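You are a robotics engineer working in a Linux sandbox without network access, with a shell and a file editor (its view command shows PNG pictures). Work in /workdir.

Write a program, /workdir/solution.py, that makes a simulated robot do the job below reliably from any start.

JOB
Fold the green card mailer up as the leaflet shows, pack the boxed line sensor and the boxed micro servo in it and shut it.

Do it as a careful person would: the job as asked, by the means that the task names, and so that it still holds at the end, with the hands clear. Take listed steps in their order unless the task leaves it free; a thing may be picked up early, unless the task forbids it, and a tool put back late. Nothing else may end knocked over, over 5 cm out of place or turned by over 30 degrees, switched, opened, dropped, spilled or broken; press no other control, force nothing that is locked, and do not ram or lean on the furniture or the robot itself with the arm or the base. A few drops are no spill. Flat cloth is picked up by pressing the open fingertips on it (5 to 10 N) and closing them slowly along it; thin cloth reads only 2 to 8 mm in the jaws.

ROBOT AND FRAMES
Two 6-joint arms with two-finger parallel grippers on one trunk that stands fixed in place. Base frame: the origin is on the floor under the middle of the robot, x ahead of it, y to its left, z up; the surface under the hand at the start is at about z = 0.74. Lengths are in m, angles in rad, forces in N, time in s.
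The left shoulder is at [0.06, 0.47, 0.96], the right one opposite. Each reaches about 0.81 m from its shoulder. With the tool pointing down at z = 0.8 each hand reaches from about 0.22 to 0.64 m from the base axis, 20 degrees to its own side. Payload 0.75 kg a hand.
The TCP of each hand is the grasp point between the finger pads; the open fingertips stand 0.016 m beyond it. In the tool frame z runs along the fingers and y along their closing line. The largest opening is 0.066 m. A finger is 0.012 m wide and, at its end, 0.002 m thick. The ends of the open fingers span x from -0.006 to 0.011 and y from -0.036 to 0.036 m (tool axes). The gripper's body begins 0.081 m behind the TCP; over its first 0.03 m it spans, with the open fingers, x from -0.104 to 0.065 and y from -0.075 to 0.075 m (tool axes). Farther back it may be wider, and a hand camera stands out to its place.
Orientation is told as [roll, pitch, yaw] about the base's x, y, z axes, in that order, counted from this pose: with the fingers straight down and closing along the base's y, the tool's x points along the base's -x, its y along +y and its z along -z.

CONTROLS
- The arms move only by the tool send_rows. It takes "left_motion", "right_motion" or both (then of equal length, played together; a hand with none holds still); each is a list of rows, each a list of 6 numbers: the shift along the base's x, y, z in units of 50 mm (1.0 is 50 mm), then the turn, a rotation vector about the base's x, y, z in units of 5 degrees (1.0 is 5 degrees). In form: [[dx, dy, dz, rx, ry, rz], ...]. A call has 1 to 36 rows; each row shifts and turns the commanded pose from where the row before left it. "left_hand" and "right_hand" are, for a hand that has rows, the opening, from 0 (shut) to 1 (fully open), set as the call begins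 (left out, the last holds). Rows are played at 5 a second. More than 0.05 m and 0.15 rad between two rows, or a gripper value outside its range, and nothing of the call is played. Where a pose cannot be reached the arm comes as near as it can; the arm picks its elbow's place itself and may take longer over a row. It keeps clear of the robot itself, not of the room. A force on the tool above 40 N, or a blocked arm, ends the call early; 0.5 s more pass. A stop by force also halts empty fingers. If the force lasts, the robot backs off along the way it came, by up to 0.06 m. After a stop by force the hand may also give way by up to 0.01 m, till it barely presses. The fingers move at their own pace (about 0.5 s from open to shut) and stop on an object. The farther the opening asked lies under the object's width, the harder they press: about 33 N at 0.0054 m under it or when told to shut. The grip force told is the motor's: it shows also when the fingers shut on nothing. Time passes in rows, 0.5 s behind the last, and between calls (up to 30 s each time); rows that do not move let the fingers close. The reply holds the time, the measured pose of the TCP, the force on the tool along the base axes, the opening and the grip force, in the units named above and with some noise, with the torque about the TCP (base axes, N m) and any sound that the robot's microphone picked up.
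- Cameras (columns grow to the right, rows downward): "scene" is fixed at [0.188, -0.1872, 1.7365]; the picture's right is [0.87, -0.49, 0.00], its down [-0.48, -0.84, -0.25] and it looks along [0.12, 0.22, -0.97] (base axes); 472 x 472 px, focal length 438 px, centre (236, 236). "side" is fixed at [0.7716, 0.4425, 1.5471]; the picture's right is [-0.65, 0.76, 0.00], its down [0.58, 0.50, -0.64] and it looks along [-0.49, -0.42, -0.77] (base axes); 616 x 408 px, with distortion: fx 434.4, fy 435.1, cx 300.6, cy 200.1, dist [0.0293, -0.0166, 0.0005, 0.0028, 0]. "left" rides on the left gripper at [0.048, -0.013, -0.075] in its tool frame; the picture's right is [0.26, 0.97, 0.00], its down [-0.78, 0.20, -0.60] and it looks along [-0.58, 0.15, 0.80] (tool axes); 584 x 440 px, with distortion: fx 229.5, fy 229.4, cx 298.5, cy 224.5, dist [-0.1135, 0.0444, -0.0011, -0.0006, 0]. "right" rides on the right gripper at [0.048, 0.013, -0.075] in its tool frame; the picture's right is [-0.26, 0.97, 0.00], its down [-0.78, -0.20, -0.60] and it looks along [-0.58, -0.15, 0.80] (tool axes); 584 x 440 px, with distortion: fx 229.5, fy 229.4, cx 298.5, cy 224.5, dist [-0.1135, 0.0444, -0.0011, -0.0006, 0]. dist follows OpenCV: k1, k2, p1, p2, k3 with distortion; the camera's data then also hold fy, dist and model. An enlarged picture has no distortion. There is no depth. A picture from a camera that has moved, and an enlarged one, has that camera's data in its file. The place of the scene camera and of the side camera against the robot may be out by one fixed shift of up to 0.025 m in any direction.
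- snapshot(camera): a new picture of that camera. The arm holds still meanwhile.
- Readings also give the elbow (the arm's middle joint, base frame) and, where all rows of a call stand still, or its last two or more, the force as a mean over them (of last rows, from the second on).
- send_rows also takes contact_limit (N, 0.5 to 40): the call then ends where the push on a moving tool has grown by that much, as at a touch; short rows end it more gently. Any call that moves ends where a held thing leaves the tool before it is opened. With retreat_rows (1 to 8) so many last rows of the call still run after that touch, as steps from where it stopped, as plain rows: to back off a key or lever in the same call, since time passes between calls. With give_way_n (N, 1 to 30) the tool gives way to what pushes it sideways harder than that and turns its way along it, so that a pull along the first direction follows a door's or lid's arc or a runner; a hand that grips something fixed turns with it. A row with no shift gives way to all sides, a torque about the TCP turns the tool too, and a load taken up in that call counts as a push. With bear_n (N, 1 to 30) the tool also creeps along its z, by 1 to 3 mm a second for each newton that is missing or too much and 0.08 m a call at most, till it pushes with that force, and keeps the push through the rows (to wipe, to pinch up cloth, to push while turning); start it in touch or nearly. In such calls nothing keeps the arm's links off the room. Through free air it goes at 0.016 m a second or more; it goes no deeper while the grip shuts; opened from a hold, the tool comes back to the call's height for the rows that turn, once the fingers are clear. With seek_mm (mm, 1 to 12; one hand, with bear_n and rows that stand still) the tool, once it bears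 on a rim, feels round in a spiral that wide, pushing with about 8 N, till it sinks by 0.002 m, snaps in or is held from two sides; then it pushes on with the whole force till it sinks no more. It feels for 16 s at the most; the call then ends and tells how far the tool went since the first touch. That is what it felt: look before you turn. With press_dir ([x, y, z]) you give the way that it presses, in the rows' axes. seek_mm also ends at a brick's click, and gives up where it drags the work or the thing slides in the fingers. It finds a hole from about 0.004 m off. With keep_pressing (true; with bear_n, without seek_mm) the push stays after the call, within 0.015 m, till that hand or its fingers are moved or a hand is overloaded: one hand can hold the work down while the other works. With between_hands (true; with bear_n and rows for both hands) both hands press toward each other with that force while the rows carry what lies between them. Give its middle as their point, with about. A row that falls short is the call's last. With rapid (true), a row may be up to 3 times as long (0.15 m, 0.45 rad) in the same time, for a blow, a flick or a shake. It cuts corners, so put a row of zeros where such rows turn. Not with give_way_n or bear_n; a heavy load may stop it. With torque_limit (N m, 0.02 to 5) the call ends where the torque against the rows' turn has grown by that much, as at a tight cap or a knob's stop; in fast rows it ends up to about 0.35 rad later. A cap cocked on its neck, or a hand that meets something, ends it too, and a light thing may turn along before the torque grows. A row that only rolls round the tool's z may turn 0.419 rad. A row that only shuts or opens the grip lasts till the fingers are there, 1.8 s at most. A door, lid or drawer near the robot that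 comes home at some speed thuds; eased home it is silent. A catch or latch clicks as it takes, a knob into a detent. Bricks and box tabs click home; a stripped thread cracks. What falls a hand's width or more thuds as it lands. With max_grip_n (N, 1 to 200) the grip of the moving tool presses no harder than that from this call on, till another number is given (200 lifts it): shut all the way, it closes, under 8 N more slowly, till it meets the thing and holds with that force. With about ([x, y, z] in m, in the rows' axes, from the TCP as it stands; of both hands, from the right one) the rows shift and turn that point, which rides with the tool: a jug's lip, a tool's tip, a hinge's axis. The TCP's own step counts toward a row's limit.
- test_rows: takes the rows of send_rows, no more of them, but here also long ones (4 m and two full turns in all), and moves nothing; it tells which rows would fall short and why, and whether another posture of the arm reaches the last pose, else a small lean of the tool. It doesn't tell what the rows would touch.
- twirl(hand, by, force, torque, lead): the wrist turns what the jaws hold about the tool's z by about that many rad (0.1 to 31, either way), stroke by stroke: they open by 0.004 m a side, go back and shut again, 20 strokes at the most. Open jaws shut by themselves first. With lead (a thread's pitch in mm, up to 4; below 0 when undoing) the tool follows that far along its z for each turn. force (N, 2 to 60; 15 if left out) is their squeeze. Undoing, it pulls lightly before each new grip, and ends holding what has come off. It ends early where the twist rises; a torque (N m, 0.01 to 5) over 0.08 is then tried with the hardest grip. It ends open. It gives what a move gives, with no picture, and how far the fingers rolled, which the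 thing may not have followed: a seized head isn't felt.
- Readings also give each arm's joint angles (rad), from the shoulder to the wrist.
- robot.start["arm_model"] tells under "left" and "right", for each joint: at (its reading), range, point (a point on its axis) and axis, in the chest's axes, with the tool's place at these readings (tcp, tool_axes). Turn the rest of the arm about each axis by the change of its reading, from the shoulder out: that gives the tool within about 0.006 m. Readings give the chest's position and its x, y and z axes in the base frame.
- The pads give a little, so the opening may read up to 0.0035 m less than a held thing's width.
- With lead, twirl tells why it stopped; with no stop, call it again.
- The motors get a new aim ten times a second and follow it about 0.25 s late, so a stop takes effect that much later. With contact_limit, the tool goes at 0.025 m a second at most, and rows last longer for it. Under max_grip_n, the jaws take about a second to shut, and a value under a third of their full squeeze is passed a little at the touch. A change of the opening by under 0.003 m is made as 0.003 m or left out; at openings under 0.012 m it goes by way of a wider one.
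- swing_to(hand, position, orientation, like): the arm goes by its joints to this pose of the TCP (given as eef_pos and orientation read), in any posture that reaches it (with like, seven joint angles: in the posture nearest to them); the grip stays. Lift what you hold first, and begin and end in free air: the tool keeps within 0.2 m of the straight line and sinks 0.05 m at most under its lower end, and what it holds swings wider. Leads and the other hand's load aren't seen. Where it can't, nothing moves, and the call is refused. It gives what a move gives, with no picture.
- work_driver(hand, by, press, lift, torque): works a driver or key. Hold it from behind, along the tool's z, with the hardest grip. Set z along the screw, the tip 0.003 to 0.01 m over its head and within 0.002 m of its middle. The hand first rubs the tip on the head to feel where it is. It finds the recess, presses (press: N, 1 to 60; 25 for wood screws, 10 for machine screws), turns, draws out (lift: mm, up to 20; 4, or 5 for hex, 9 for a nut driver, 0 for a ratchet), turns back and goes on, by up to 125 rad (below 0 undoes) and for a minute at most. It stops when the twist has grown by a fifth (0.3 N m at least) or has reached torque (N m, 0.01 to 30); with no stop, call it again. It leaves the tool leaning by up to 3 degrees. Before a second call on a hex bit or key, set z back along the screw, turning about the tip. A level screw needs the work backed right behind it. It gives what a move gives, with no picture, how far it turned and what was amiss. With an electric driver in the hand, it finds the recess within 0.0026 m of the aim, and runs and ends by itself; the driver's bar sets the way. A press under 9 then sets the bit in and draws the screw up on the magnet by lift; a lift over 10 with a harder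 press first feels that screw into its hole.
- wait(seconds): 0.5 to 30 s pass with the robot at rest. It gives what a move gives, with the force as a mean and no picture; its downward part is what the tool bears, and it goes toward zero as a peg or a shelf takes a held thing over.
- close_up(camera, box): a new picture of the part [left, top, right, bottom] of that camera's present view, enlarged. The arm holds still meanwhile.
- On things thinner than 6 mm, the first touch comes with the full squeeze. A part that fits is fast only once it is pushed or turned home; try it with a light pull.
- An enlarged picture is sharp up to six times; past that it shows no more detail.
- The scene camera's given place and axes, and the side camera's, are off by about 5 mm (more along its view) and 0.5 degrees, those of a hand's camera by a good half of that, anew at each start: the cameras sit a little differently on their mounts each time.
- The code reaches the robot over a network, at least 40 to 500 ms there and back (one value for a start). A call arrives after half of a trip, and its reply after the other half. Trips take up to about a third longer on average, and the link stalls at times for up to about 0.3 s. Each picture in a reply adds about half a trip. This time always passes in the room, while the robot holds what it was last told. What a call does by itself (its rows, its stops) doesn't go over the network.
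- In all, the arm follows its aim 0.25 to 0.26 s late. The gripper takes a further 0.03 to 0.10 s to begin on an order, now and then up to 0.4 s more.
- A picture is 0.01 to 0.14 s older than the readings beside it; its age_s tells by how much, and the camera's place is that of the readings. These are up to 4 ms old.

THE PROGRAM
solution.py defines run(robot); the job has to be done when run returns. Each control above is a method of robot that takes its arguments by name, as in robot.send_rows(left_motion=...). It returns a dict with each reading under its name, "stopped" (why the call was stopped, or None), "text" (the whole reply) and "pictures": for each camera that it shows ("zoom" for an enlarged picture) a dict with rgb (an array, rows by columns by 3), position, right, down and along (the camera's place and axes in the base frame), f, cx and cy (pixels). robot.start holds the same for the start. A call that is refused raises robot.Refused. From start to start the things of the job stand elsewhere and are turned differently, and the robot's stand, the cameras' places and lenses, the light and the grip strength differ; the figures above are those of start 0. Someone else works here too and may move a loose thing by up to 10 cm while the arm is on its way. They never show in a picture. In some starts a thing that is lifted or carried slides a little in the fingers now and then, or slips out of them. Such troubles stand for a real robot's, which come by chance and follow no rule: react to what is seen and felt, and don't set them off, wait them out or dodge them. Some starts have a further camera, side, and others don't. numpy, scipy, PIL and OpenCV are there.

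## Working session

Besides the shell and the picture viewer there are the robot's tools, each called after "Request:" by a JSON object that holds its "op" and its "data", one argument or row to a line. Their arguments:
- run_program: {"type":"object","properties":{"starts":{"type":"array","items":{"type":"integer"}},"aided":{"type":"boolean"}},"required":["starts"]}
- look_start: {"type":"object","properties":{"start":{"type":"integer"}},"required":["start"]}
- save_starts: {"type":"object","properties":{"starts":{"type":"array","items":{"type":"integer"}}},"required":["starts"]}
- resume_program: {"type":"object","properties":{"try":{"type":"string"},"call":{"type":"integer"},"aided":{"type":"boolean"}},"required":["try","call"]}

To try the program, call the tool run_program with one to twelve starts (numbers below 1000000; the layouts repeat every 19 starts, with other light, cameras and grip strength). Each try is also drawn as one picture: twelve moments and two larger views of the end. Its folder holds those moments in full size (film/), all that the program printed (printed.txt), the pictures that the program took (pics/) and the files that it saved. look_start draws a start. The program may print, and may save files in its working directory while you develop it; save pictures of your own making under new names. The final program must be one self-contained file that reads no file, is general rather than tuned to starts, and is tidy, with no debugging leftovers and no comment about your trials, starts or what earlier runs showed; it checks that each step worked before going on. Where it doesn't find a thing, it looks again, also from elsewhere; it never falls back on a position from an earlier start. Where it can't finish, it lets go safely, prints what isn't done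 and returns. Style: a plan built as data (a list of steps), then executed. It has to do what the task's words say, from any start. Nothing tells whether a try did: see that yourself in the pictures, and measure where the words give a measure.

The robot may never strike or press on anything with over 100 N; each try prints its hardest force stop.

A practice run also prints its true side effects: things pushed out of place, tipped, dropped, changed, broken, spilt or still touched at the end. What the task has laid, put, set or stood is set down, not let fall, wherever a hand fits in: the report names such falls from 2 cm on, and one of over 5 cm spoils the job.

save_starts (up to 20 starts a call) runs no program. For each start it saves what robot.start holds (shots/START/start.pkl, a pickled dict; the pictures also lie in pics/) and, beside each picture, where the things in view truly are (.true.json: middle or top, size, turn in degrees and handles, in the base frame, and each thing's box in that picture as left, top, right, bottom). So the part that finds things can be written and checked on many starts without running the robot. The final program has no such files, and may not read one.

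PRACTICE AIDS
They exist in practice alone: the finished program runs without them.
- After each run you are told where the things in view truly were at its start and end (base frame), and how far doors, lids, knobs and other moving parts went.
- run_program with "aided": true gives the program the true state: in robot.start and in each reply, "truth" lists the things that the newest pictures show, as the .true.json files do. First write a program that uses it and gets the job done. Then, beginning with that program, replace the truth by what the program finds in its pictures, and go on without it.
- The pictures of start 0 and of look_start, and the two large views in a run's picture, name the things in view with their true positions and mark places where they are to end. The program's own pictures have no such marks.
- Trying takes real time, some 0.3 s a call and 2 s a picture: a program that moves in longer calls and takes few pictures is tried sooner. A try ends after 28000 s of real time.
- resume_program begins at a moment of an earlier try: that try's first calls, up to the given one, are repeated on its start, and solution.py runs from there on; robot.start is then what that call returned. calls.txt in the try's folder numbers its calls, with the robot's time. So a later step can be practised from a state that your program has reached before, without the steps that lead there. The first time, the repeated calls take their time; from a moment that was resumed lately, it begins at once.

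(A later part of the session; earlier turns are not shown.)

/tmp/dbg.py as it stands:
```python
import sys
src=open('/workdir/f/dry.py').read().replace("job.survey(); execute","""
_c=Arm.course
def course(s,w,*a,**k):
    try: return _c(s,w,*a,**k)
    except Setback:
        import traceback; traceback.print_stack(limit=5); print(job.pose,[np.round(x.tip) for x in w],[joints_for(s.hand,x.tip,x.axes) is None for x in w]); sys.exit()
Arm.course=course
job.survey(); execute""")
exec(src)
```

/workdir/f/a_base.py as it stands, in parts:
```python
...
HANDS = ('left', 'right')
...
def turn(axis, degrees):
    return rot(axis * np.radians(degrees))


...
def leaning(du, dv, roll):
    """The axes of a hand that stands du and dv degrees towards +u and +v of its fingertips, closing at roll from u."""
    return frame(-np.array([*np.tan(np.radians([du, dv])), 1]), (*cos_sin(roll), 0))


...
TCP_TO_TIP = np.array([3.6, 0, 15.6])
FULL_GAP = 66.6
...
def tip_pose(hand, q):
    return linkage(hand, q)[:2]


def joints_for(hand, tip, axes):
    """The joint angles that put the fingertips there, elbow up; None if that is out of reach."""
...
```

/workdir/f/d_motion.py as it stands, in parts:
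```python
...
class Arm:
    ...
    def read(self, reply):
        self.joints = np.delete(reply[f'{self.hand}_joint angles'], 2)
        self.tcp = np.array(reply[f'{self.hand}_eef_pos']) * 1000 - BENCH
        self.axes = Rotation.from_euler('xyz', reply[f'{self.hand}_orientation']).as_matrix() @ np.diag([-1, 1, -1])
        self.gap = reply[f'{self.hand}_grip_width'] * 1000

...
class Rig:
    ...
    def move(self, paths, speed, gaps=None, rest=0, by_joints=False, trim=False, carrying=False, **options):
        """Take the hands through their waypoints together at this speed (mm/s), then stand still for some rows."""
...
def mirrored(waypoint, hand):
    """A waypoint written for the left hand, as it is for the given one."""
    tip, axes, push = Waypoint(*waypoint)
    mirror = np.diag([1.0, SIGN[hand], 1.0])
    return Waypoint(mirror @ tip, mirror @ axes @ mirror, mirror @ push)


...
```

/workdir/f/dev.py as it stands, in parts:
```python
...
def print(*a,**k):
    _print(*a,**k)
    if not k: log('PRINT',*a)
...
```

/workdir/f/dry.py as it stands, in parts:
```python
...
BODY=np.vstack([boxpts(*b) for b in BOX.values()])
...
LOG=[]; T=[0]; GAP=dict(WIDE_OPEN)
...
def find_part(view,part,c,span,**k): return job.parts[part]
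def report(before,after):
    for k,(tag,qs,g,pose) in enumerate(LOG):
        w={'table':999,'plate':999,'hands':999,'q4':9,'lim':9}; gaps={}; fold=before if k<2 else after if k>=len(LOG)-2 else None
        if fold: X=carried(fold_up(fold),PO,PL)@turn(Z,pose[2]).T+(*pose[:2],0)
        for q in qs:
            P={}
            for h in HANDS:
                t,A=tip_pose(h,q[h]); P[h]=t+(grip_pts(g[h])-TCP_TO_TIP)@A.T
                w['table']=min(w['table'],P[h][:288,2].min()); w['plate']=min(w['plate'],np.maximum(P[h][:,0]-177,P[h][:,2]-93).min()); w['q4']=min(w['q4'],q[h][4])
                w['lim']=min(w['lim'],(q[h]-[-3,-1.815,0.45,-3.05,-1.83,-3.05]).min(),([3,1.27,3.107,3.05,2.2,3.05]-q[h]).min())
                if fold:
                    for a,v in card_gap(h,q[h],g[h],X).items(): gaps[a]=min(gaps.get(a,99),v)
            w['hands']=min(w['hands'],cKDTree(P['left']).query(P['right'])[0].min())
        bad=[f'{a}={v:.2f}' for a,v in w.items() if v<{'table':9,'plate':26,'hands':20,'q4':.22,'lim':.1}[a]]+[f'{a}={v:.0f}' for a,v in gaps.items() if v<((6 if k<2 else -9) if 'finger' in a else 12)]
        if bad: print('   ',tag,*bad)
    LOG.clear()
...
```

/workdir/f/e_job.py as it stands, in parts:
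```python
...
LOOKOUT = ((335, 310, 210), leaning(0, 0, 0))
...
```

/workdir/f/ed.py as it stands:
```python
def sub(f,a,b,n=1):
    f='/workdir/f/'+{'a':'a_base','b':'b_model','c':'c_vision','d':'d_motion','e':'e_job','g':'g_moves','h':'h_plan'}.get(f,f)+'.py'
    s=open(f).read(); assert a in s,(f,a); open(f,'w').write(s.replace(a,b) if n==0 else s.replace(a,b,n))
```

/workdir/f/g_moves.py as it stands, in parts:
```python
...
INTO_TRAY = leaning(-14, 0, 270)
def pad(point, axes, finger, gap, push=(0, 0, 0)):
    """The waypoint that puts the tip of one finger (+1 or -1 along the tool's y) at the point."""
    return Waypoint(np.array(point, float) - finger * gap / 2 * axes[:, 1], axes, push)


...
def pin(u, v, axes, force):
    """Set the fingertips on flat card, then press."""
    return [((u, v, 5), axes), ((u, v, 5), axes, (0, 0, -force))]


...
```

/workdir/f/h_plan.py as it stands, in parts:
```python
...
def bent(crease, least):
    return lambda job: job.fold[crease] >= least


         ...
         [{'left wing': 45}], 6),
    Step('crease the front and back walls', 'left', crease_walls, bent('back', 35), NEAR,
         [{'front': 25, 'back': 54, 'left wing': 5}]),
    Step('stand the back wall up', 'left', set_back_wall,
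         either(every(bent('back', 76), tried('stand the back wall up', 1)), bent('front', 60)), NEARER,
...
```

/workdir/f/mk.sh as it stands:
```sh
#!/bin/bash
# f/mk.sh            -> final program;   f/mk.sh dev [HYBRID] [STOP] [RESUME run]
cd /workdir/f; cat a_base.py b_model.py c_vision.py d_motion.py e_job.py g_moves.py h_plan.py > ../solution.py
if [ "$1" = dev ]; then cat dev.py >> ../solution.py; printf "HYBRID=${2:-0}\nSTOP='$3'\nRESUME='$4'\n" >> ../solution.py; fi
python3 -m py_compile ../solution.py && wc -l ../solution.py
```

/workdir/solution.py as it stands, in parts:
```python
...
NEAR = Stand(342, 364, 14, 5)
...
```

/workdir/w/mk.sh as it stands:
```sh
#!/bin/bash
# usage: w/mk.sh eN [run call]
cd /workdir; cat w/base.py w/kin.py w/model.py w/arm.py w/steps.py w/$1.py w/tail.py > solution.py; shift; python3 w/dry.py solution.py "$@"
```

```bash
cd /workdir/f; cat > margins.py <<'E'
"""Per manoeuvre: reach margins over a grid of poses.  python3 margins.py [names]"""
import sys
want=sys.argv[1:]; sys.argv=sys.argv[:1]+['349','2','1']
src=open('/workdir/f/dry.py').read().replace("def report(before,after):","""REC={}
def report(before,after):
    for tag,qs,g,pose in LOG:
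        fn=tag.split(':')[0]
        if fn in('to_lookout','drag_blank','carry_tray','pick_up','put_down','set_aside','locate','<module>') : continue
        if fn=='hold_ledge': fn='shut_lid'
        key=CUR[0] or fn
        H=turn(Z,pose[2])
        for q in qs[-1::-4]:
            for h in HANDS:
                t,A=tip_pose(h,q[h])
                if abs(t[1])<230 and t[2]<260: REC.setdefault(key,{})[(h,*np.round(t/3),*np.round(A[:,2]*20))]=(h,(t-(*pose[:2],0))@H,H.T@A,tag)
    LOG.clear()
def report0(before,after):""")
exec(src)
def margin(rec,pose):
    H=turn(Z,pose[2]); w={}
    for h,t,A,tag in rec.values():
        t=H@t+(*pose[:2],0); A=H@A; q=joints_for(h,t,A)
        if q is None: m={'reach':-1}
        else:
            P=t+(BODY-TCP_TO_TIP)@A.T
            m={'J2':1.222-q[1],'J3':q[2]-.4,'J6':3.05-abs(q[5]),'J4':3.05-abs(q[3]),'J5':2.2-q[4],'q4':q[4]-.15,'plate':(np.maximum(P[:,0]-177,P[:,2]-93).min()-14)/200}
        for k,v in m.items():
            if v<w.get(k,(9,))[0]: w[k]=(v,tag)
    k=min(w,key=lambda k:w[k][0]); return w[k][0],k,w[k][1].split(':')[1]
for key,rec in REC.items():
    if 'right' in key or (want and not any(x in key for x in want)): continue
    near=any(x in key for x in('a wing','crease the front','back wall up'))
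    xs=(325,337,349,361) if near else (365,380,395,410)
    print('==',key,len(rec))
    for x in xs:
        print(' x',x,' | '.join(' '.join('%5.2f%-5s%3s'%margin(rec,(x,y,yaw)) for yaw in(-5,5)) for y in(-20,0,20)))
E
time python3 margins.py
```

```text
sim time 889
== raise a wing 25
 x 325  0.10J2    52  0.21q4    52 |  0.18q4    52  0.25q4    52 |  0.23q4    52  0.30q4    52
 x 337 -1.00reach 52  0.24q4    52 |  0.13J2    52  0.28q4    52 |  0.21J2    48  0.27J2    52
 x 349 -1.00reach 50  0.22J2    52 | -0.03J3    52  0.28J2    48 |  0.16J2    52  0.24J2    52
 x 361 -1.00reach 43  0.16J2    52 | -1.00reach 52  0.24J2    52 |  0.04J3    52  0.21J2    52
== crease the front and back walls 53
 x 325 -0.07plate 84 -0.01plate 84 | -0.07plate 84 -0.01plate 84 | -0.07plate 84 -0.01plate 84
 x 337 -0.02plate 84  0.05plate 84 | -0.02plate 84  0.05plate 84 | -0.02plate 84  0.05plate 84
 x 349  0.04plate 84  0.11plate 84 |  0.04plate 84  0.11plate 84 |  0.04plate 84  0.11plate 84
 x 361  0.04J6    78  0.14J6    75 |  0.09J6    75  0.17plate 84 |  0.10plate 84  0.17plate 84
== stand the back wall up 28
 x 325  0.08J2   116  0.26J2   116 |  0.11J2   116  0.28J2   116 |  0.14J2   116  0.30J2   116
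 x 337  0.03J2   116  0.23J2   116 |  0.07J2   116  0.25J2   116 |  0.10J2   116  0.27J2   116
 x 349 -0.02J2   116  0.20J2   116 |  0.02J2   116  0.22J2   116 |  0.06J2   116  0.24J2   116
 x 361 -0.09J2   116  0.16J2   116 | -0.04J2   116  0.19J2   116 |  0.00J2   116  0.21J2   116
== stand the front wall up 29
 x 365  0.07plate141  0.06J6   145 |  0.07plate141  0.05J6   145 |  0.07plate141  0.05J6   145
 x 380  0.15plate141  0.10J6   145 |  0.15plate141  0.09J6   145 |  0.15plate141  0.09J6   145
 x 395  0.22plate141  0.14J6   145 |  0.22plate141  0.13J6   145 |  0.22plate141  0.13J6   145
 x 410  0.22J2   143  0.17J2   143 |  0.30plate140  0.18J6   145 |  0.30plate140  0.18J6   145
== turn the left back ear in 23
 x 365  0.14plate171  0.03J6   173 |  0.14plate171  0.04J6   173 |  0.14plate171  0.05J6   177
 x 380  0.21plate171  0.07J6   173 |  0.21plate171  0.08J6   173 |  0.21plate171  0.08J6   177
 x 395  0.26q4   173  0.11J6   173 |  0.28plate171  0.12J6   177 |  0.28plate171  0.12J6   177
 x 410  0.24J2   172  0.16J6   177 |  0.26J2   172  0.16J6   177 |  0.28J2   172  0.16J6   177
== turn the left front ear in 23
 x 365  0.12plate171 -0.09plate171 |  0.12plate171 -0.09plate171 |  0.12plate171 -0.09plate171
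 x 380  0.19plate171 -0.02plate171 |  0.19plate171 -0.02plate171 |  0.19plate171 -0.02plate171
 x 395  0.27plate171  0.04plate171 |  0.27plate171  0.04plate171 |  0.27plate171  0.04plate171
 x 410  0.34plate171  0.12plate171 |  0.34plate171  0.12plate171 |  0.29J2   178  0.12plate171
== straighten the front wall 20
 x 365  0.04q4   188 -0.00plate188 |  0.01q4   188 -0.00plate188 | -0.03q4   188 -0.00plate188
 x 380  0.06q4   188  0.05plate188 |  0.02q4   188  0.05plate188 | -0.01q4   188  0.04q4   189
 x 395  0.07q4   188  0.10plate188 |  0.04q4   188  0.09q4   188 |  0.01q4   188  0.05q4   188
 x 410  0.09q4   188  0.13q4   188 |  0.06q4   188  0.09q4   188 |  0.03q4   188  0.05q4   188
== raise the left side wall 28
 x 365  0.15plate215  0.20plate214 |  0.14J6   219  0.20plate214 |  0.08J6   219  0.20plate214
 x 380  0.19J6   219  0.27q4   228 |  0.14J6   219  0.27plate212 |  0.08J6   219  0.27plate212
 x 395  0.19J6   219  0.29q4   228 |  0.13J6   219  0.32plate214 |  0.08J6   219  0.27J6   219
 x 410  0.18J6   219  0.32q4   228 |  0.13J6   219  0.33J6   219 |  0.07J6   219  0.27J6   219
== roll the left side wall over 60
 x 365  0.14J6   245  0.11plate265 |  0.05J6   245  0.11plate265 | -0.05J6   245  0.11plate265
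 x 380  0.12J6   245  0.18plate266 |  0.03J6   245  0.16J2   251 | -0.06J6   245  0.11J2   251
 x 395  0.10J6   245  0.13J2   251 |  0.01J6   245  0.08J2   251 | -0.07J6   245  0.02J2   251
 x 410  0.08J6   245  0.04J2   251 |  0.00J6   245 -0.03J2   251 | -0.08J6   245 -1.00reach251
== click the left wall's tabs home 5
 x 365  0.42plate274  0.35plate275 |  0.42plate274  0.35plate275 |  0.42plate274  0.35plate275
 x 380  0.48plate277  0.39plate274 |  0.48plate277  0.39plate274 |  0.48plate277  0.39plate274
 x 395  0.54plate277  0.45plate277 |  0.54plate277  0.45plate277 |  0.54plate277  0.45plate277
 x 410  0.57J2   277  0.51plate277 |  0.60plate277  0.51plate277 |  0.58q4   277  0.51plate277
== pack the boxed micro servo 6
 x 365  0.23plate334  0.20plate334 |  0.23plate334  0.20plate334 |  0.23plate334  0.20plate334
 x 380  0.28plate334  0.24plate334 |  0.28plate334  0.24plate334 |  0.28plate334  0.24plate334
 x 395  0.34plate337  0.30plate333 |  0.34plate337  0.30plate333 |  0.34plate337  0.30plate333
 x 410  0.36J2   334  0.30plate333 |  0.40plate337  0.30plate333 |  0.40plate337  0.30plate333
== pack the boxed line sensor 6
 x 365  0.20plate334  0.23plate334 |  0.20plate334  0.23plate334 |  0.20plate334  0.23plate334
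 x 380  0.25plate334  0.27plate334 |  0.25plate334  0.27plate334 |  0.25plate334  0.27plate334
 x 395  0.30plate333  0.34plate337 |  0.30plate333  0.34plate337 |  0.30plate333  0.34plate337
 x 410  0.31plate333  0.40plate337 |  0.31plate333  0.40plate337 |  0.31plate333  0.35J2   334
== turn the left wing in 28
 x 365  0.14plate365  0.14plate365 |  0.14plate365  0.14plate365 |  0.14plate365  0.14plate365
 x 380  0.19plate365  0.21plate365 |  0.19plate365  0.21plate365 |  0.19plate365  0.21plate365
 x 395  0.26plate365  0.27plate365 |  0.26plate365  0.27plate365 |  0.26plate365  0.27plate365
 x 410  0.28J2   356  0.33plate353 |  0.31J2   356  0.33plate353 |  0.30J2   365  0.31J2   365
== crease the tuck flap 24
 x 365  0.20plate397  0.20plate397 |  0.20plate397  0.20plate397 |  0.20plate397  0.20plate397
 x 380  0.22plate397  0.22plate397 |  0.22plate397  0.22plate397 |  0.22plate397  0.22plate397
 x 395  0.22plate397  0.22plate397 |  0.22plate397  0.22plate397 |  0.22plate397  0.10J3   393
 x 410  0.22plate397  0.22plate397 |  0.22plate397  0.14J3   393 |  0.22plate397 -1.00reach393
== shut the lid 26
 x 365  0.11plate431  0.11plate431 |  0.11plate431  0.11plate431 |  0.11plate431  0.11plate431
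 x 380  0.19plate431  0.18plate431 |  0.19plate431  0.18plate431 |  0.19plate431  0.12J3   382
 x 395  0.26plate431  0.26plate431 |  0.26plate431  0.19J3   382 |  0.23J3   382 -1.00reach382
 x 410  0.34plate431  0.23J3   382 |  0.28J3   382 -0.06J3   382 |  0.04J3   382 -1.00reach382
real	0m1.989s
user	0m2.147s
sys	0m0.036s
```

```bash
cd /workdir/f; python3 - <<'E'
from ed import sub
sub('g','[pad((177, 100, 60), axes, 1, FULL_GAP), pad((177, 130, 70), axes, 1, FULL_GAP), ((150, 180, 110), axes)]','[pad((174, 100, 58), axes, 1, FULL_GAP), pad((160, 130, 66), axes, 1, FULL_GAP), ((130, 180, 110), axes)]')
sub('g','axes = leaning(-18, 25, 90)','axes = leaning(-11, 28, 90)')
sub('g','''((-8, -40, 100), INTO_TRAY)], 0, 50)
    site.move(120, [((-84, 55, 48), axes)], [((2, -40, 14), INTO_TRAY)], trim=True, rest=1)
    site.move(60, hold=pin(2, -40, INTO_TRAY, 15))
    site.move(40, [((-57.5, 55, 48), axes, U)], rest=3)''','''((-8, -38, 100), INTO_TRAY)], 0, 40)
    site.move(120, [((-84, 55, 48), axes)], [((2, -38, 14), INTO_TRAY)], trim=True, rest=1)
    site.move(60, hold=pin(2, -38, INTO_TRAY, 15))
    site.move(40, [((-59, 55, 48), axes, U)], rest=3)''')
sub('g','[((2, -40, 14), INTO_TRAY), ((-12, -45, 100), INTO_TRAY), ((-25, -110, 160), INTO_TRAY)])','[((2, -38, 14), INTO_TRAY), ((-12, -45, 100), INTO_TRAY), ((-25, -110, 160), INTO_TRAY)])')
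sub('g','''((-60, 40, 120), leaning(-8, 16, 180))],
              pin(0, -166, on_flap, 19)[1:] * 4 + [((0, -166, 8), on_flap), ((0, -190, 60), on_flap)])''','''((-70, 40, 120), leaning(-11, 16, 180))],
              pin(0, -166, on_flap, 19)[1:] * 4 + [((0, -166, 8), on_flap), ((-15, -205, 70), on_flap)])''')
sub('h','''NEAR = np.array([(338, -12, -4), (360, 16, 7)])
NEARER = np.array([(322, -10, -1.5), (360, 25, 10)])
AHEAD = np.array([(386, -20, -6), (408, 20, 6)])
TRAY = np.array([(365, -30, -8), (415, 30, 8)])
LID = np.array([(355, -25, -8), (403, 25, 8)])''','''NEAR = np.array([(330, -6, -1), (358, 24, 10)])
CRANK = np.array([(340, -15, -2), (368, 30, 10)])
NEARER = np.array([(320, -15, -1), (362, 30, 12)])
AHEAD = np.array([(380, -20, -5), (406, 20, 5)])
TRAY = np.array([(374, -24, -5), (406, 24, 5)])
LID = np.array([(364, -18, -5), (399, 18, 5)])''')
sub('h',"crease_walls, bent('back', 35), NEAR,","crease_walls, bent('back', 35), CRANK,")
E
for p in "345 60 20" "331 -5 0 375 -23 -4" "357 -5 0 405 23 4" "357 23 9 405 -23 4" ; do echo "== $p"; python3 /tmp/dbg.py $p; done
```

```text
== 345 60 20
    set_front_wall:147 lrail-lid=7
    to_lookout:31 rpod-tuck=5
    set_wing:355 lrail-left wing=8
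sim time 906
== 331 -5 0 375 -23 -4
    set_front_wall:147 lrail-lid=7
    to_lookout:31 rpod-tuck=3
    set_ear:173 lim=0.09
    set_ear:177 lim=0.09
    set_ear:169 plate=24.16
    set_ear:171 plate=8.37
    set_ear:172 plate=9.62
    set_ear:173 plate=23.50
    set_wing:355 lrail-left wing=8
sim time 922
== 357 -5 0 405 23 4
    set_front_wall:147 lrail-lid=7
    to_lookout:31 rpod-tuck=10
    nudge_front_wall:187 q4=0.21
    nudge_front_wall:188 q4=0.21
    roll_side:251 lim=-0.00
    roll_side:252 lim=0.09
    roll_side:261 lim=0.02
    set_wing:355 lrail-left wing=8
sim time 907
== 357 23 9 405 -23 4
    set_front_wall:147 lrail-lid=7
    to_lookout:31 rpod-tuck=11
    raise_side:215 lim=0.09
    raise_side:216 lim=0.08
    raise_side:217 lim=0.09
    raise_side:218 lim=0.10
    raise_side:219 lim=0.08
    raise_side:220 lim=0.09
    roll_side:243 lim=0.08
    roll_side:244 lim=-0.06
    roll_side:245 lim=-0.06
    roll_side:246 lim=-0.06
    set_wing:355 lrail-left wing=8
sim time 908
```

```bash
cd /workdir/f; V=1 python3 /tmp/dbg.py 331 -5 0 375 -23 -4 | head -12
```

```text
51 set the boxed line sensor aside
80 set the boxed micro servo aside
107 raise a wing
146 crease the front and back walls
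203 stand the back wall up
262 stand the front wall up
    set_front_wall:147 lrail-lid=7
304 turn the left back ear in
    to_lookout:31 rpod-tuck=3
337 turn the left front ear in
369 turn the right back ear in
    set_ear:173 lim=0.09
```

```bash
cd /workdir/f; cat > /tmp/j7.py <<'E'
import sys,pickle,os
for f in('a_base','b_model','c_vision','d_motion','e_job','g_moves','h_plan'): exec(compile(open(f'/workdir/f/{f}.py').read(),f,'exec'))
w=mirrored(LOOKOUT,'right'); q1=joints_for('right',w.tip,w.axes)
q0=joints_for('right',np.array([393-15,-205,70.]),leaning(0,-40,180)); print(q0.round(2),q1.round(2))
for s in np.linspace(0,1,7):
    t,A=tip_pose('right',q0+s*(q1-q0)); print((t-(393,0,0)).round(),A[:,2].round(2),(t-(393,0,0)+A@(65,0,-100)).round())
E
python3 /tmp/j7.py
```

```text
[ 0.39  0.37  2.13  1.16  0.71 -2.13] [ 0.54 -0.08  1.98  0.    1.24 -1.03]
[ -15. -205.   70.] [-0.    0.64 -0.77] [ -15. -319.  105.]
[ -32. -204.   95.] [-0.08  0.61 -0.79] [ -22. -316.  135.]
[ -48. -212.  117.] [-0.14  0.53 -0.84] [ -29. -319.  165.]
[ -58. -228.  137.] [-0.16  0.42 -0.89] [ -36. -329.  198.]
[ -64. -251.  158.] [-0.14  0.29 -0.94] [ -43. -342.  232.]
[ -63. -279.  181.] [-0.09  0.15 -0.98] [ -50. -358.  270.]
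[ -58. -310.  210.] [ 0.  0. -1.] [ -58. -375.  310.]
```

```bash
cd /workdir/f; python3 - <<'E'
from ed import sub
sub('g','''              [((-2, -35, 8), on_floor), ((-12, -45, 95), on_floor)])''','''              [((-2, -35, 8), on_floor), ((-12, -42, 95), on_floor), ((-28, -100, 150), on_floor)])''')
E
python3 /tmp/dbg.py 331 -5 0 375 -23 -4; ./mk.sh dev 1 '' ''
```

```text
    set_front_wall:147 lrail-lid=7
    set_ear:173 lim=0.09
    set_ear:177 lim=0.09
    set_ear:169 plate=24.16
    set_ear:171 plate=8.37
    set_ear:172 plate=9.62
    set_ear:173 plate=23.50
    set_wing:355 lrail-left wing=8
sim time 924
1671 ../solution.py
```

Request:
{"op": "run_program", "data": {
  "starts": [7,0,2,11,5,15,9,12],
  "aided": true
}}

```text
start 7: the program ran to its end; ended at 821 s after 379 calls; force stops 4, the hardest at 54 N; side effects: none; picture: runs/046_start7/film.png
truly, at the start (base frame, m): green card mailer middle [0.355, 0.01, 0.741], turned -90.0 degrees; boxed line sensor middle [0.456, -0.285, 0.748], turned -122.0 degrees; green card mailer inside top [0.359, 0.01, 0.743], turned -90.0 degrees; boxed micro servo middle [0.414, 0.328, 0.748], turned -103.0 degrees; green card mailer left outer wall middle [0.355, 0.133, 0.741], turned to -0.0 degrees (shut 90.0, open 0.0); green card mailer left wall top middle [0.355, 0.166, 0.741], turned to 0.0 degrees (shut 90.0, open 0.0); green card mailer left front ear middle [0.273, 0.124, 0.741], turned to -0.0 degrees (shut 90.0, open 0.0); green card mailer left inner wall middle [0.355, 0.199, 0.741], turned to 0.0 degrees (shut 90.0, open 0.0); green card mailer left back ear middle [0.437, 0.124, 0.741], turned to 0.0 degrees (shut 90.0, open 0.0); green card mailer right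 wall top middle [0.355, -0.145, 0.741], turned to 0.0 degrees (shut 90.0, open 0.0); green card mailer right outer wall middle [0.355, -0.113, 0.741], turned to -0.0 degrees (shut 90.0, open 0.0); green card mailer right inner wall middle [0.355, -0.178, 0.741], turned to 0.0 degrees (shut 90.0, open 0.0); green card mailer right front ear middle [0.273, -0.103, 0.741], turned to -0.0 degrees (shut 90.0, open 0.0); green card mailer front wall middle [0.272, 0.01, 0.741], turned to 0.0 degrees (shut 90.0, open 0.0); green card mailer right back ear middle [0.438, -0.103, 0.741], turned to 0.0 degrees (shut 90.0, open 0.0); green card mailer back wall middle [0.439, 0.01, 0.741], turned to -0.0 degrees (shut 90.0, open 0.0)
truly, at the end (base frame, m): green card mailer middle [0.393, -0.002, 0.741], turned -91.0 degrees; boxed line sensor middle [0.402, -0.377, 0.748], turned -124.0 degrees; green card mailer inside top [0.397, -0.002, 0.743], turned -91.0 degrees; boxed micro servo middle [0.414, 0.328, 0.748], turned -103.0 degrees; green card mailer right inner wall middle [0.389, -0.153, 0.814], turned to 1.0 degrees (shut 90.0, open 0.0); green card mailer right wall top middle [0.39, -0.14, 0.785], turned to 22.6 degrees (shut 90.0, open 0.0); green card mailer right lid wing middle [0.445, -0.107, 0.853], turned to 1.4 degrees (shut 90.0, open 0.0); green card mailer left wall top middle [0.397, 0.132, 0.787], turned to 51.8 degrees (shut 90.0, open 0.0); green card mailer left lid wing middle [0.448, 0.1, 0.853], turned to 6.0 degrees (shut 90.0, open 0.0); green card mailer left inner wall middle [0.396, 0.105, 0.8], turned to 62.4 degrees (shut 90.0, open 0.0); green card mailer right outer wall middle [0.39, -0.117, 0.762], turned to 42.7 degrees (shut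 90.0, open 0.0); green card mailer left outer wall middle [0.396, 0.112, 0.763], turned to 45.0 degrees (shut 90.0, open 0.0); green card mailer right front ear middle [0.358, -0.093, 0.772], turned to 86.8 degrees (shut 90.0, open 0.0); green card mailer left front ear middle [0.363, 0.089, 0.772], turned to 89.2 degrees (shut 90.0, open 0.0); green card mailer right back ear middle [0.422, -0.094, 0.77], turned to 87.8 degrees (shut 90.0, open 0.0); green card mailer left back ear middle [0.426, 0.088, 0.77], turned to 88.5 degrees (shut 90.0, open 0.0)
truly, parts that move: green card mailer left outer wall turns from 90 (shut) to 0 (open) degrees: -0 at the start, -0 to 90.9 on the way, 45 at the end; green card mailer left wall top turns from 90 (shut) to 0 (open) degrees: 0 at the start, -0.4 to 97 on the way, 51.8 at the end; green card mailer left front ear turns from 90 (shut) to 0 (open) degrees: -0 at the start, -53.2 to 151.9 on the way, 89.2 at the end; green card mailer left inner wall turns from 90 (shut) to 0 (open) degrees: 0 at the start, -0.4 to 111.1 on the way, 62.4 at the end; green card mailer left back ear turns from 90 (shut) to 0 (open) degrees: 0 at the start, -51.6 to 148.5 on the way, 88.5 at the end; green card mailer right wall top turns from 90 (shut) to 0 (open) degrees: 0 at the start, -1.1 to 51.5 on the way, 22.6 at the end; green card mailer right outer wall turns from 90 (shut) to 0 (open) degrees: -0 at the start, -0.4 to 90.5 on the way, 42.7 at the end; green card mailer right inner wall turns from 90 (shut) to 0 (open) degrees: 0 at the start, 0 to 13.1 on the way, 1 at the end
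Setback while trying to raise the left side wall: stopped in row 3 (right hand): the force on the tool passed its limit at 40 N (the readings are from after the stop); the commanded pose is now the measured one
Setback while trying to roll the left side wall over: stopped in row 4 (left hand): the force on the tool passed its limit at 54 N (the readings are from after the stop); the commanded pose is now the measured one
Setback while trying to roll the left side wall over: stopped in row 4 (left hand): the force on the tool passed its limit at 52 N (the readings are from after the stop); the commanded pose is now the measured one
Setback while trying to roll the left side wall over: stopped in row 3 (left hand): the force on the tool passed its limit at 53 N (the readings are from after the stop); the commanded pose is now the measured one
Stopping: could not roll the left side wall over.
Not done: roll the left side wall over; roll the right side wall over; click the left wall's tabs home; click the right wall's tabs home; pack the boxed micro servo; pack the boxed line sensor; turn the left wing in; turn the right wing in; crease the tuck flap; shut the lid
t 821.1 {'square the mailer up': 4, 'raise the left side wall': 2, 'roll the left side wall over': 4}

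start 0: the program ran to its end; ended at 1060 s after 510 calls; force stops 4, the hardest at 56 N; side effects: none; picture: runs/046_start0/film.png
truly, at the start (base frame, m): green card mailer middle [0.332, -0.052, 0.741], turned -90.0 degrees; boxed line sensor middle [0.369, -0.335, 0.748], turned -106.0 degrees; green card mailer inside top [0.336, -0.052, 0.743], turned -90.0 degrees; boxed micro servo middle [0.408, 0.312, 0.748], turned -118.0 degrees; green card mailer right inner wall middle [0.333, -0.24, 0.741], turned to 0.0 degrees (shut 90.0, open 0.0); green card mailer right lid wing middle [0.498, -0.155, 0.741], turned to 0.0 degrees (shut 90.0, open 0.0); green card mailer right back ear middle [0.415, -0.165, 0.741], turned to 0.0 degrees (shut 90.0, open 0.0); green card mailer right wall top middle [0.333, -0.208, 0.741], turned to 0.0 degrees (shut 90.0, open 0.0); green card mailer right outer wall middle [0.332, -0.175, 0.741], turned to -0.0 degrees (shut 90.0, open 0.0); green card mailer left front ear middle [0.25, 0.062, 0.741], turned to -0.0 degrees (shut 90.0, open 0.0); green card mailer left outer wall middle [0.332, 0.071, 0.741], turned to -0.0 degrees (shut 90.0, open 0.0); green card mailer left wall top middle [0.332, 0.104, 0.741], turned to 0.0 degrees (shut 90.0, open 0.0); green card mailer left inner wall middle [0.332, 0.136, 0.741], turned to 0.0 degrees (shut 90.0, open 0.0); green card mailer front wall middle [0.249, -0.052, 0.741], turned to 0.0 degrees (shut 90.0, open 0.0); green card mailer left back ear middle [0.414, 0.062, 0.741], turned to 0.0 degrees (shut 90.0, open 0.0); green card mailer lid middle [0.498, -0.051, 0.741], turned to -0.0 degrees (shut 90.0, open 0.0)
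truly, at the end (base frame, m): green card mailer middle [0.391, 0.003, 0.741], turned -91.0 degrees; boxed line sensor middle [0.39, -0.027, 0.751], turned -1.0 degrees; green card mailer inside top [0.395, 0.003, 0.743], turned -91.0 degrees; boxed micro servo middle [0.408, 0.036, 0.751], turned 175.0 degrees; green card mailer right lid wing middle [0.438, -0.102, 0.853], turned to 1.3 degrees (shut 90.0, open 0.0); green card mailer right wall top middle [0.388, -0.134, 0.784], turned to 51.5 degrees (shut 90.0, open 0.0); green card mailer left wall top middle [0.393, 0.132, 0.791], turned to 50.0 degrees (shut 90.0, open 0.0); green card mailer left lid wing middle [0.439, 0.105, 0.853], turned to 7.7 degrees (shut 90.0, open 0.0); green card mailer right inner wall middle [0.389, -0.108, 0.8], turned to 62.3 degrees (shut 90.0, open 0.0); green card mailer left inner wall middle [0.392, 0.103, 0.801], turned to 65.0 degrees (shut 90.0, open 0.0); green card mailer right outer wall middle [0.388, -0.113, 0.761], turned to 41.7 degrees (shut 90.0, open 0.0); green card mailer left outer wall middle [0.393, 0.114, 0.765], turned to 51.9 degrees (shut 90.0, open 0.0); green card mailer right front ear middle [0.356, -0.09, 0.771], turned to 82.2 degrees (shut 90.0, open 0.0); green card mailer left front ear middle [0.36, 0.093, 0.772], turned to 90.9 degrees (shut 90.0, open 0.0); green card mailer right back ear middle [0.418, -0.088, 0.769], turned to 89.3 degrees (shut 90.0, open 0.0); green card mailer left back ear middle [0.422, 0.091, 0.769], turned to 92.3 degrees (shut 90.0, open 0.0)
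truly, parts that move: green card mailer right inner wall turns from 90 (shut) to 0 (open) degrees: 0 at the start, 0 to 110.1 on the way, 62.3 at the end; green card mailer right lid wing turns from 90 (shut) to 0 (open) degrees: 0 at the start, 0 to 5.1 on the way, 1.3 at the end; green card mailer right back ear turns from 90 (shut) to 0 (open) degrees: 0 at the start, -66.5 to 152.5 on the way, 89.3 at the end; green card mailer right wall top turns from 90 (shut) to 0 (open) degrees: 0 at the start, -1 to 99.2 on the way, 51.5 at the end; green card mailer right outer wall turns from 90 (shut) to 0 (open) degrees: -0 at the start, -1.2 to 90.8 on the way, 41.7 at the end; green card mailer left front ear turns from 90 (shut) to 0 (open) degrees: -0 at the start, -63.7 to 152.5 on the way, 90.9 at the end; green card mailer left outer wall turns from 90 (shut) to 0 (open) degrees: -0 at the start, -0 to 90.6 on the way, 51.9 at the end; green card mailer left wall top turns from 90 (shut) to 0 (open) degrees: 0 at the start, -0.2 to 98.4 on the way, 50 at the end
Setback while trying to crease the front and back walls: stopped in row 1 (right hand): the force on the tool passed its limit at 40 N (the readings are from after the stop); the commanded pose is now the measured one
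Setback while trying to roll the left side wall over: stopped in row 3 (left hand): the force on the tool passed its limit at 56 N (the readings are from after the stop); the commanded pose is now the measured one
Setback while trying to roll the left side wall over: stopped in row 3 (left hand): the force on the tool passed its limit at 56 N (the readings are from after the stop); the commanded pose is now the measured one
Setback while trying to roll the left side wall over: stopped in row 4 (left hand): the force on the tool passed its limit at 54 N (the readings are from after the stop); the commanded pose is now the measured one
Stopping: could not roll the left side wall over.
Not done: roll the left side wall over; roll the right side wall over; pack the boxed line sensor; turn the left wing in; turn the right wing in; crease the tuck flap; shut the lid
t 1059.9 {'square the mailer up': 5, 'crease the front and back walls': 2, 'roll the left side wall over': 4, "click the left wall's tabs home": 3, "click the right wall's tabs home": 3}

start 2: the program ran to its end; ended at 907 s after 426 calls; force stops 0; side effects: none; picture: runs/046_start2/film.png
truly, at the start (base frame, m): green card mailer middle [0.302, 0.018, 0.741], turned -121.0 degrees; boxed line sensor middle [0.352, -0.291, 0.748], turned -59.0 degrees; green card mailer inside top [0.306, 0.016, 0.743], turned -121.0 degrees; boxed micro servo middle [0.338, 0.313, 0.748], turned -102.0 degrees; green card mailer right back ear middle [0.315, -0.122, 0.741], turned to 0.0 degrees (shut 90.0, open 0.0); green card mailer right lid wing middle [0.392, -0.156, 0.741], turned to 0.0 degrees (shut 90.0, open 0.0); green card mailer right outer wall middle [0.24, -0.088, 0.741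], turned to -0.0 degrees (shut 90.0, open 0.0); green card mailer back wall middle [0.374, -0.025, 0.741], turned to -0.0 degrees (shut 90.0, open 0.0); green card mailer right wall top middle [0.223, -0.116, 0.741], turned to 0.0 degrees (shut 90.0, open 0.0); green card mailer lid middle [0.445, -0.066, 0.741], turned to -0.0 degrees (shut 90.0, open 0.0); green card mailer right inner wall middle [0.206, -0.144, 0.741], turned to 0.0 degrees (shut 90.0, open 0.0); green card mailer left front ear middle [0.29, 0.158, 0.741], turned to -0.0 degrees (shut 90.0, open 0.0); green card mailer left outer wall middle [0.365, 0.124, 0.741], turned to -0.0 degrees (shut 90.0, open 0.0); green card mailer left wall top middle [0.382, 0.152, 0.741], turned to 0.0 degrees (shut 90.0, open 0.0); green card mailer left inner wall middle [0.398, 0.18, 0.741], turned to 0.0 degrees (shut 90.0, open 0.0); green card mailer right front ear middle [0.174, -0.038, 0.741], turned to -0.0 degrees (shut 90.0, open 0.0)
truly, at the end (base frame, m): green card mailer middle [0.412, -0.022, 0.741], turned -101.0 degrees; boxed line sensor middle [0.416, -0.06, 0.751], turned -14.0 degrees; green card mailer inside top [0.416, -0.023, 0.743], turned -101.0 degrees; boxed micro servo middle [0.429, 0.015, 0.751], turned 168.0 degrees; green card mailer right wall top middle [0.394, -0.111, 0.8], turned to 94.9 degrees (shut 90.0, open 0.0); green card mailer right outer wall middle [0.394, -0.114, 0.771], turned to 89.6 degrees (shut 90.0, open 0.0); green card mailer right lid wing middle [0.397, -0.102, 0.782], turned to 91.5 degrees (shut 90.0, open 0.0); green card mailer right front ear middle [0.363, -0.104, 0.771], turned to 89.4 degrees (shut 90.0, open 0.0); green card mailer right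 inner wall middle [0.395, -0.107, 0.771], turned to 85.1 degrees (shut 90.0, open 0.0); green card mailer right back ear middle [0.424, -0.117, 0.77], turned to 89.5 degrees (shut 90.0, open 0.0); green card mailer left wall top middle [0.43, 0.066, 0.801], turned to 83.3 degrees (shut 90.0, open 0.0); green card mailer left front ear middle [0.399, 0.072, 0.771], turned to 89.4 degrees (shut 90.0, open 0.0); green card mailer left outer wall middle [0.431, 0.069, 0.771], turned to 89.5 degrees (shut 90.0, open 0.0); green card mailer left lid wing middle [0.429, 0.057, 0.782], turned to 91.6 degrees (shut 90.0, open 0.0); green card mailer left inner wall middle [0.429, 0.062, 0.772], turned to 96.0 degrees (shut 90.0, open 0.0); green card mailer left back ear middle [0.46, 0.06, 0.77], turned to 89.5 degrees (shut 90.0, open 0.0)
truly, parts that move: green card mailer right back ear turns from 90 (shut) to 0 (open) degrees: 0 at the start, -50.5 to 151.3 on the way, 89.5 at the end; green card mailer right lid wing turns from 90 (shut) to 0 (open) degrees: 0 at the start, 0 to 157.1 on the way, 91.5 at the end; green card mailer right outer wall turns from 90 (shut) to 0 (open) degrees: -0 at the start, -0.5 to 90.5 on the way, 89.6 at the end; green card mailer back wall turns from 90 (shut) to 0 (open) degrees: -0 at the start, -0 to 154.3 on the way, 89.2 at the end; green card mailer right wall top turns from 90 (shut) to 0 (open) degrees: 0 at the start, -1.1 to 99 on the way, 94.9 at the end; green card mailer lid turns from 90 (shut) to 0 (open) degrees: -0 at the start, -5.1 to 89.9 on the way, 87.8 at the end; green card mailer right inner wall turns from 90 (shut) to 0 (open) degrees: 0 at the start, 0 to 109.6 on the way, 85.1 at the end; green card mailer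 left front ear turns from 90 (shut) to 0 (open) degrees: -0 at the start, -67.1 to 151 on the way, 89.4 at the end
Setback while trying to set the boxed line sensor aside: the boxed line sensor is not between the fingers
The mailer is folded, packed and shut.
t 906.2 {'set the boxed line sensor aside': 2, 'square the mailer up': 2}

start 11: the program ran to its end; ended at 586 s after 258 calls; force stops 0; side effects: none; picture: runs/046_start11/film.png
truly, at the start (base frame, m): green card mailer middle [0.372, -0.067, 0.741], turned -79.0 degrees; boxed line sensor middle [0.516, -0.342, 0.748], turned -113.0 degrees; green card mailer inside top [0.376, -0.066, 0.743], turned -79.0 degrees; boxed micro servo middle [0.484, 0.325, 0.748], turned -67.0 degrees; green card mailer left inner wall middle [0.337, 0.118, 0.741], turned to 0.0 degrees (shut 90.0, open 0.0); green card mailer left wall top middle [0.343, 0.086, 0.741], turned to 0.0 degrees (shut 90.0, open 0.0); green card mailer left outer wall middle [0.349, 0.054, 0.741], turned to -0.0 degrees (shut 90.0, open 0.0); green card mailer left front ear middle [0.27, 0.03, 0.741], turned to -0.0 degrees (shut 90.0, open 0.0); green card mailer left back ear middle [0.432, 0.06, 0.741], turned to 0.0 degrees (shut 90.0, open 0.0); green card mailer left lid wing middle [0.516, 0.066, 0.741], turned to 0.0 degrees (shut 90.0, open 0.0); green card mailer front wall middle [0.291, -0.082, 0.741], turned to 0.0 degrees (shut 90.0, open 0.0); green card mailer back wall middle [0.455, -0.051, 0.741], turned to -0.0 degrees (shut 90.0, open 0.0); green card mailer right front ear middle [0.313, -0.194, 0.741], turned to -0.0 degrees (shut 90.0, open 0.0); green card mailer right outer wall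 middle [0.395, -0.188, 0.741], turned to -0.0 degrees (shut 90.0, open 0.0); green card mailer lid middle [0.535, -0.036, 0.741], turned to -0.0 degrees (shut 90.0, open 0.0); green card mailer right wall top middle [0.402, -0.22, 0.741], turned to 0.0 degrees (shut 90.0, open 0.0)
truly, at the end (base frame, m): green card mailer middle [0.394, 0.007, 0.741], turned -88.0 degrees; boxed line sensor middle [0.516, -0.342, 0.748], turned -113.0 degrees; green card mailer inside top [0.398, 0.007, 0.743], turned -88.0 degrees; boxed micro servo middle [0.484, 0.325, 0.748], turned -67.0 degrees; green card mailer left inner wall middle [0.39, 0.167, 0.797], turned to 2.7 degrees (shut 90.0, open 0.0); green card mailer left wall top middle [0.39, 0.156, 0.766], turned to 46.5 degrees (shut 90.0, open 0.0); green card mailer left lid wing middle [0.452, 0.112, 0.853], turned to 4.7 degrees (shut 90.0, open 0.0); green card mailer right inner wall middle [0.399, -0.181, 0.742], turned to 0.5 degrees (shut 90.0, open 0.0); green card mailer right lid wing middle [0.459, -0.095, 0.853], turned to 0.2 degrees (shut 90.0, open 0.0); green card mailer right wall top middle [0.398, -0.149, 0.742], turned to -0.6 degrees (shut 90.0, open 0.0); green card mailer left outer wall middle [0.391, 0.127, 0.752], turned to 21.5 degrees (shut 90.0, open 0.0); green card mailer left front ear middle [0.36, 0.095, 0.771], turned to 91.5 degrees (shut 90.0, open 0.0); green card mailer right front ear middle [0.365, -0.084, 0.771], turned to 91.3 degrees (shut 90.0, open 0.0); green card mailer right outer wall middle [0.397, -0.116, 0.742], turned to 0.4 degrees (shut 90.0, open 0.0); green card mailer left back ear middle [0.424, 0.096, 0.771], turned to 92.6 degrees (shut 90.0, open 0.0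); green card mailer right back ear middle [0.429, -0.081, 0.771], turned to 92.3 degrees (shut 90.0, open 0.0)
truly, parts that move: green card mailer left inner wall turns from 90 (shut) to 0 (open) degrees: 0 at the start, 0 to 15.2 on the way, 2.7 at the end; green card mailer left wall top turns from 90 (shut) to 0 (open) degrees: 0 at the start, -0.2 to 90.5 on the way, 46.5 at the end; green card mailer left outer wall turns from 90 (shut) to 0 (open) degrees: -0 at the start, -0 to 53.6 on the way, 21.5 at the end; green card mailer left front ear turns from 90 (shut) to 0 (open) degrees: -0 at the start, -53 to 153.7 on the way, 91.5 at the end; green card mailer left back ear turns from 90 (shut) to 0 (open) degrees: 0 at the start, -65.2 to 155.6 on the way, 92.6 at the end; green card mailer left lid wing turns from 90 (shut) to 0 (open) degrees: 0 at the start, -20.5 to 88.8 on the way, 4.7 at the end; green card mailer front wall turns from 90 (shut) to 0 (open) degrees: 0 at the start, -0.1 to 155.1 on the way, 87.1 at the end; green card mailer back wall turns from 90 (shut) to 0 (open) degrees: -0 at the start, -0.1 to 158.8 on the way, 85.3 at the end
Stopping: could not raise the left side wall.
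Not done: raise the left side wall; raise the right side wall; roll the left side wall over; roll the right side wall over; click the left wall's tabs home; click the right wall's tabs home; pack the boxed micro servo; pack the boxed line sensor; turn the left wing in; turn the right wing in; crease the tuck flap; shut the lid
t 586.0 {'square the mailer up': 2, 'raise the left side wall': 4}

start 5: the program ran to its end; ended at 996 s after 507 calls; force stops 3, the hardest at 51 N; side effects: none; picture: runs/046_start5/film.png
truly, at the start (base frame, m): green card mailer middle [0.344, 0.042, 0.741], turned -119.0 degrees; boxed line sensor middle [0.4, -0.221, 0.748], turned -89.0 degrees; green card mailer inside top [0.348, 0.04, 0.743], turned -119.0 degrees; boxed micro servo middle [0.437, 0.369, 0.748], turned -115.0 degrees; green card mailer right back ear middle [0.36, -0.097, 0.741], turned to 0.0 degrees (shut 90.0, open 0.0); green card mailer right outer wall middle [0.284, -0.065, 0.741], turned to -0.0 degrees (shut 90.0, open 0.0); green card mailer right wall top middle [0.268, -0.094, 0.741], turned to 0.0 degrees (shut 90.0, open 0.0); green card mailer right inner wall middle [0.252, -0.122, 0.741], turned to 0.0 degrees (shut 90.0, open 0.0); green card mailer right lid wing middle [0.438, -0.13, 0.741], turned to 0.0 degrees (shut 90.0, open 0.0); green card mailer left inner wall middle [0.437, 0.206, 0.741], turned to 0.0 degrees (shut 90.0, open 0.0); green card mailer back wall middle [0.417, 0.001, 0.741], turned to -0.0 degrees (shut 90.0, open 0.0); green card mailer right front ear middle [0.217, -0.017, 0.741], turned to -0.0 degrees (shut 90.0, open 0.0); green card mailer left wall top middle [0.421, 0.178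, 0.741], turned to 0.0 degrees (shut 90.0, open 0.0); green card mailer lid middle [0.488, -0.04, 0.741], turned to -0.0 degrees (shut 90.0, open 0.0); green card mailer left outer wall middle [0.405, 0.149, 0.741], turned to -0.0 degrees (shut 90.0, open 0.0); green card mailer left front ear middle [0.329, 0.181, 0.741], turned to -0.0 degrees (shut 90.0, open 0.0)
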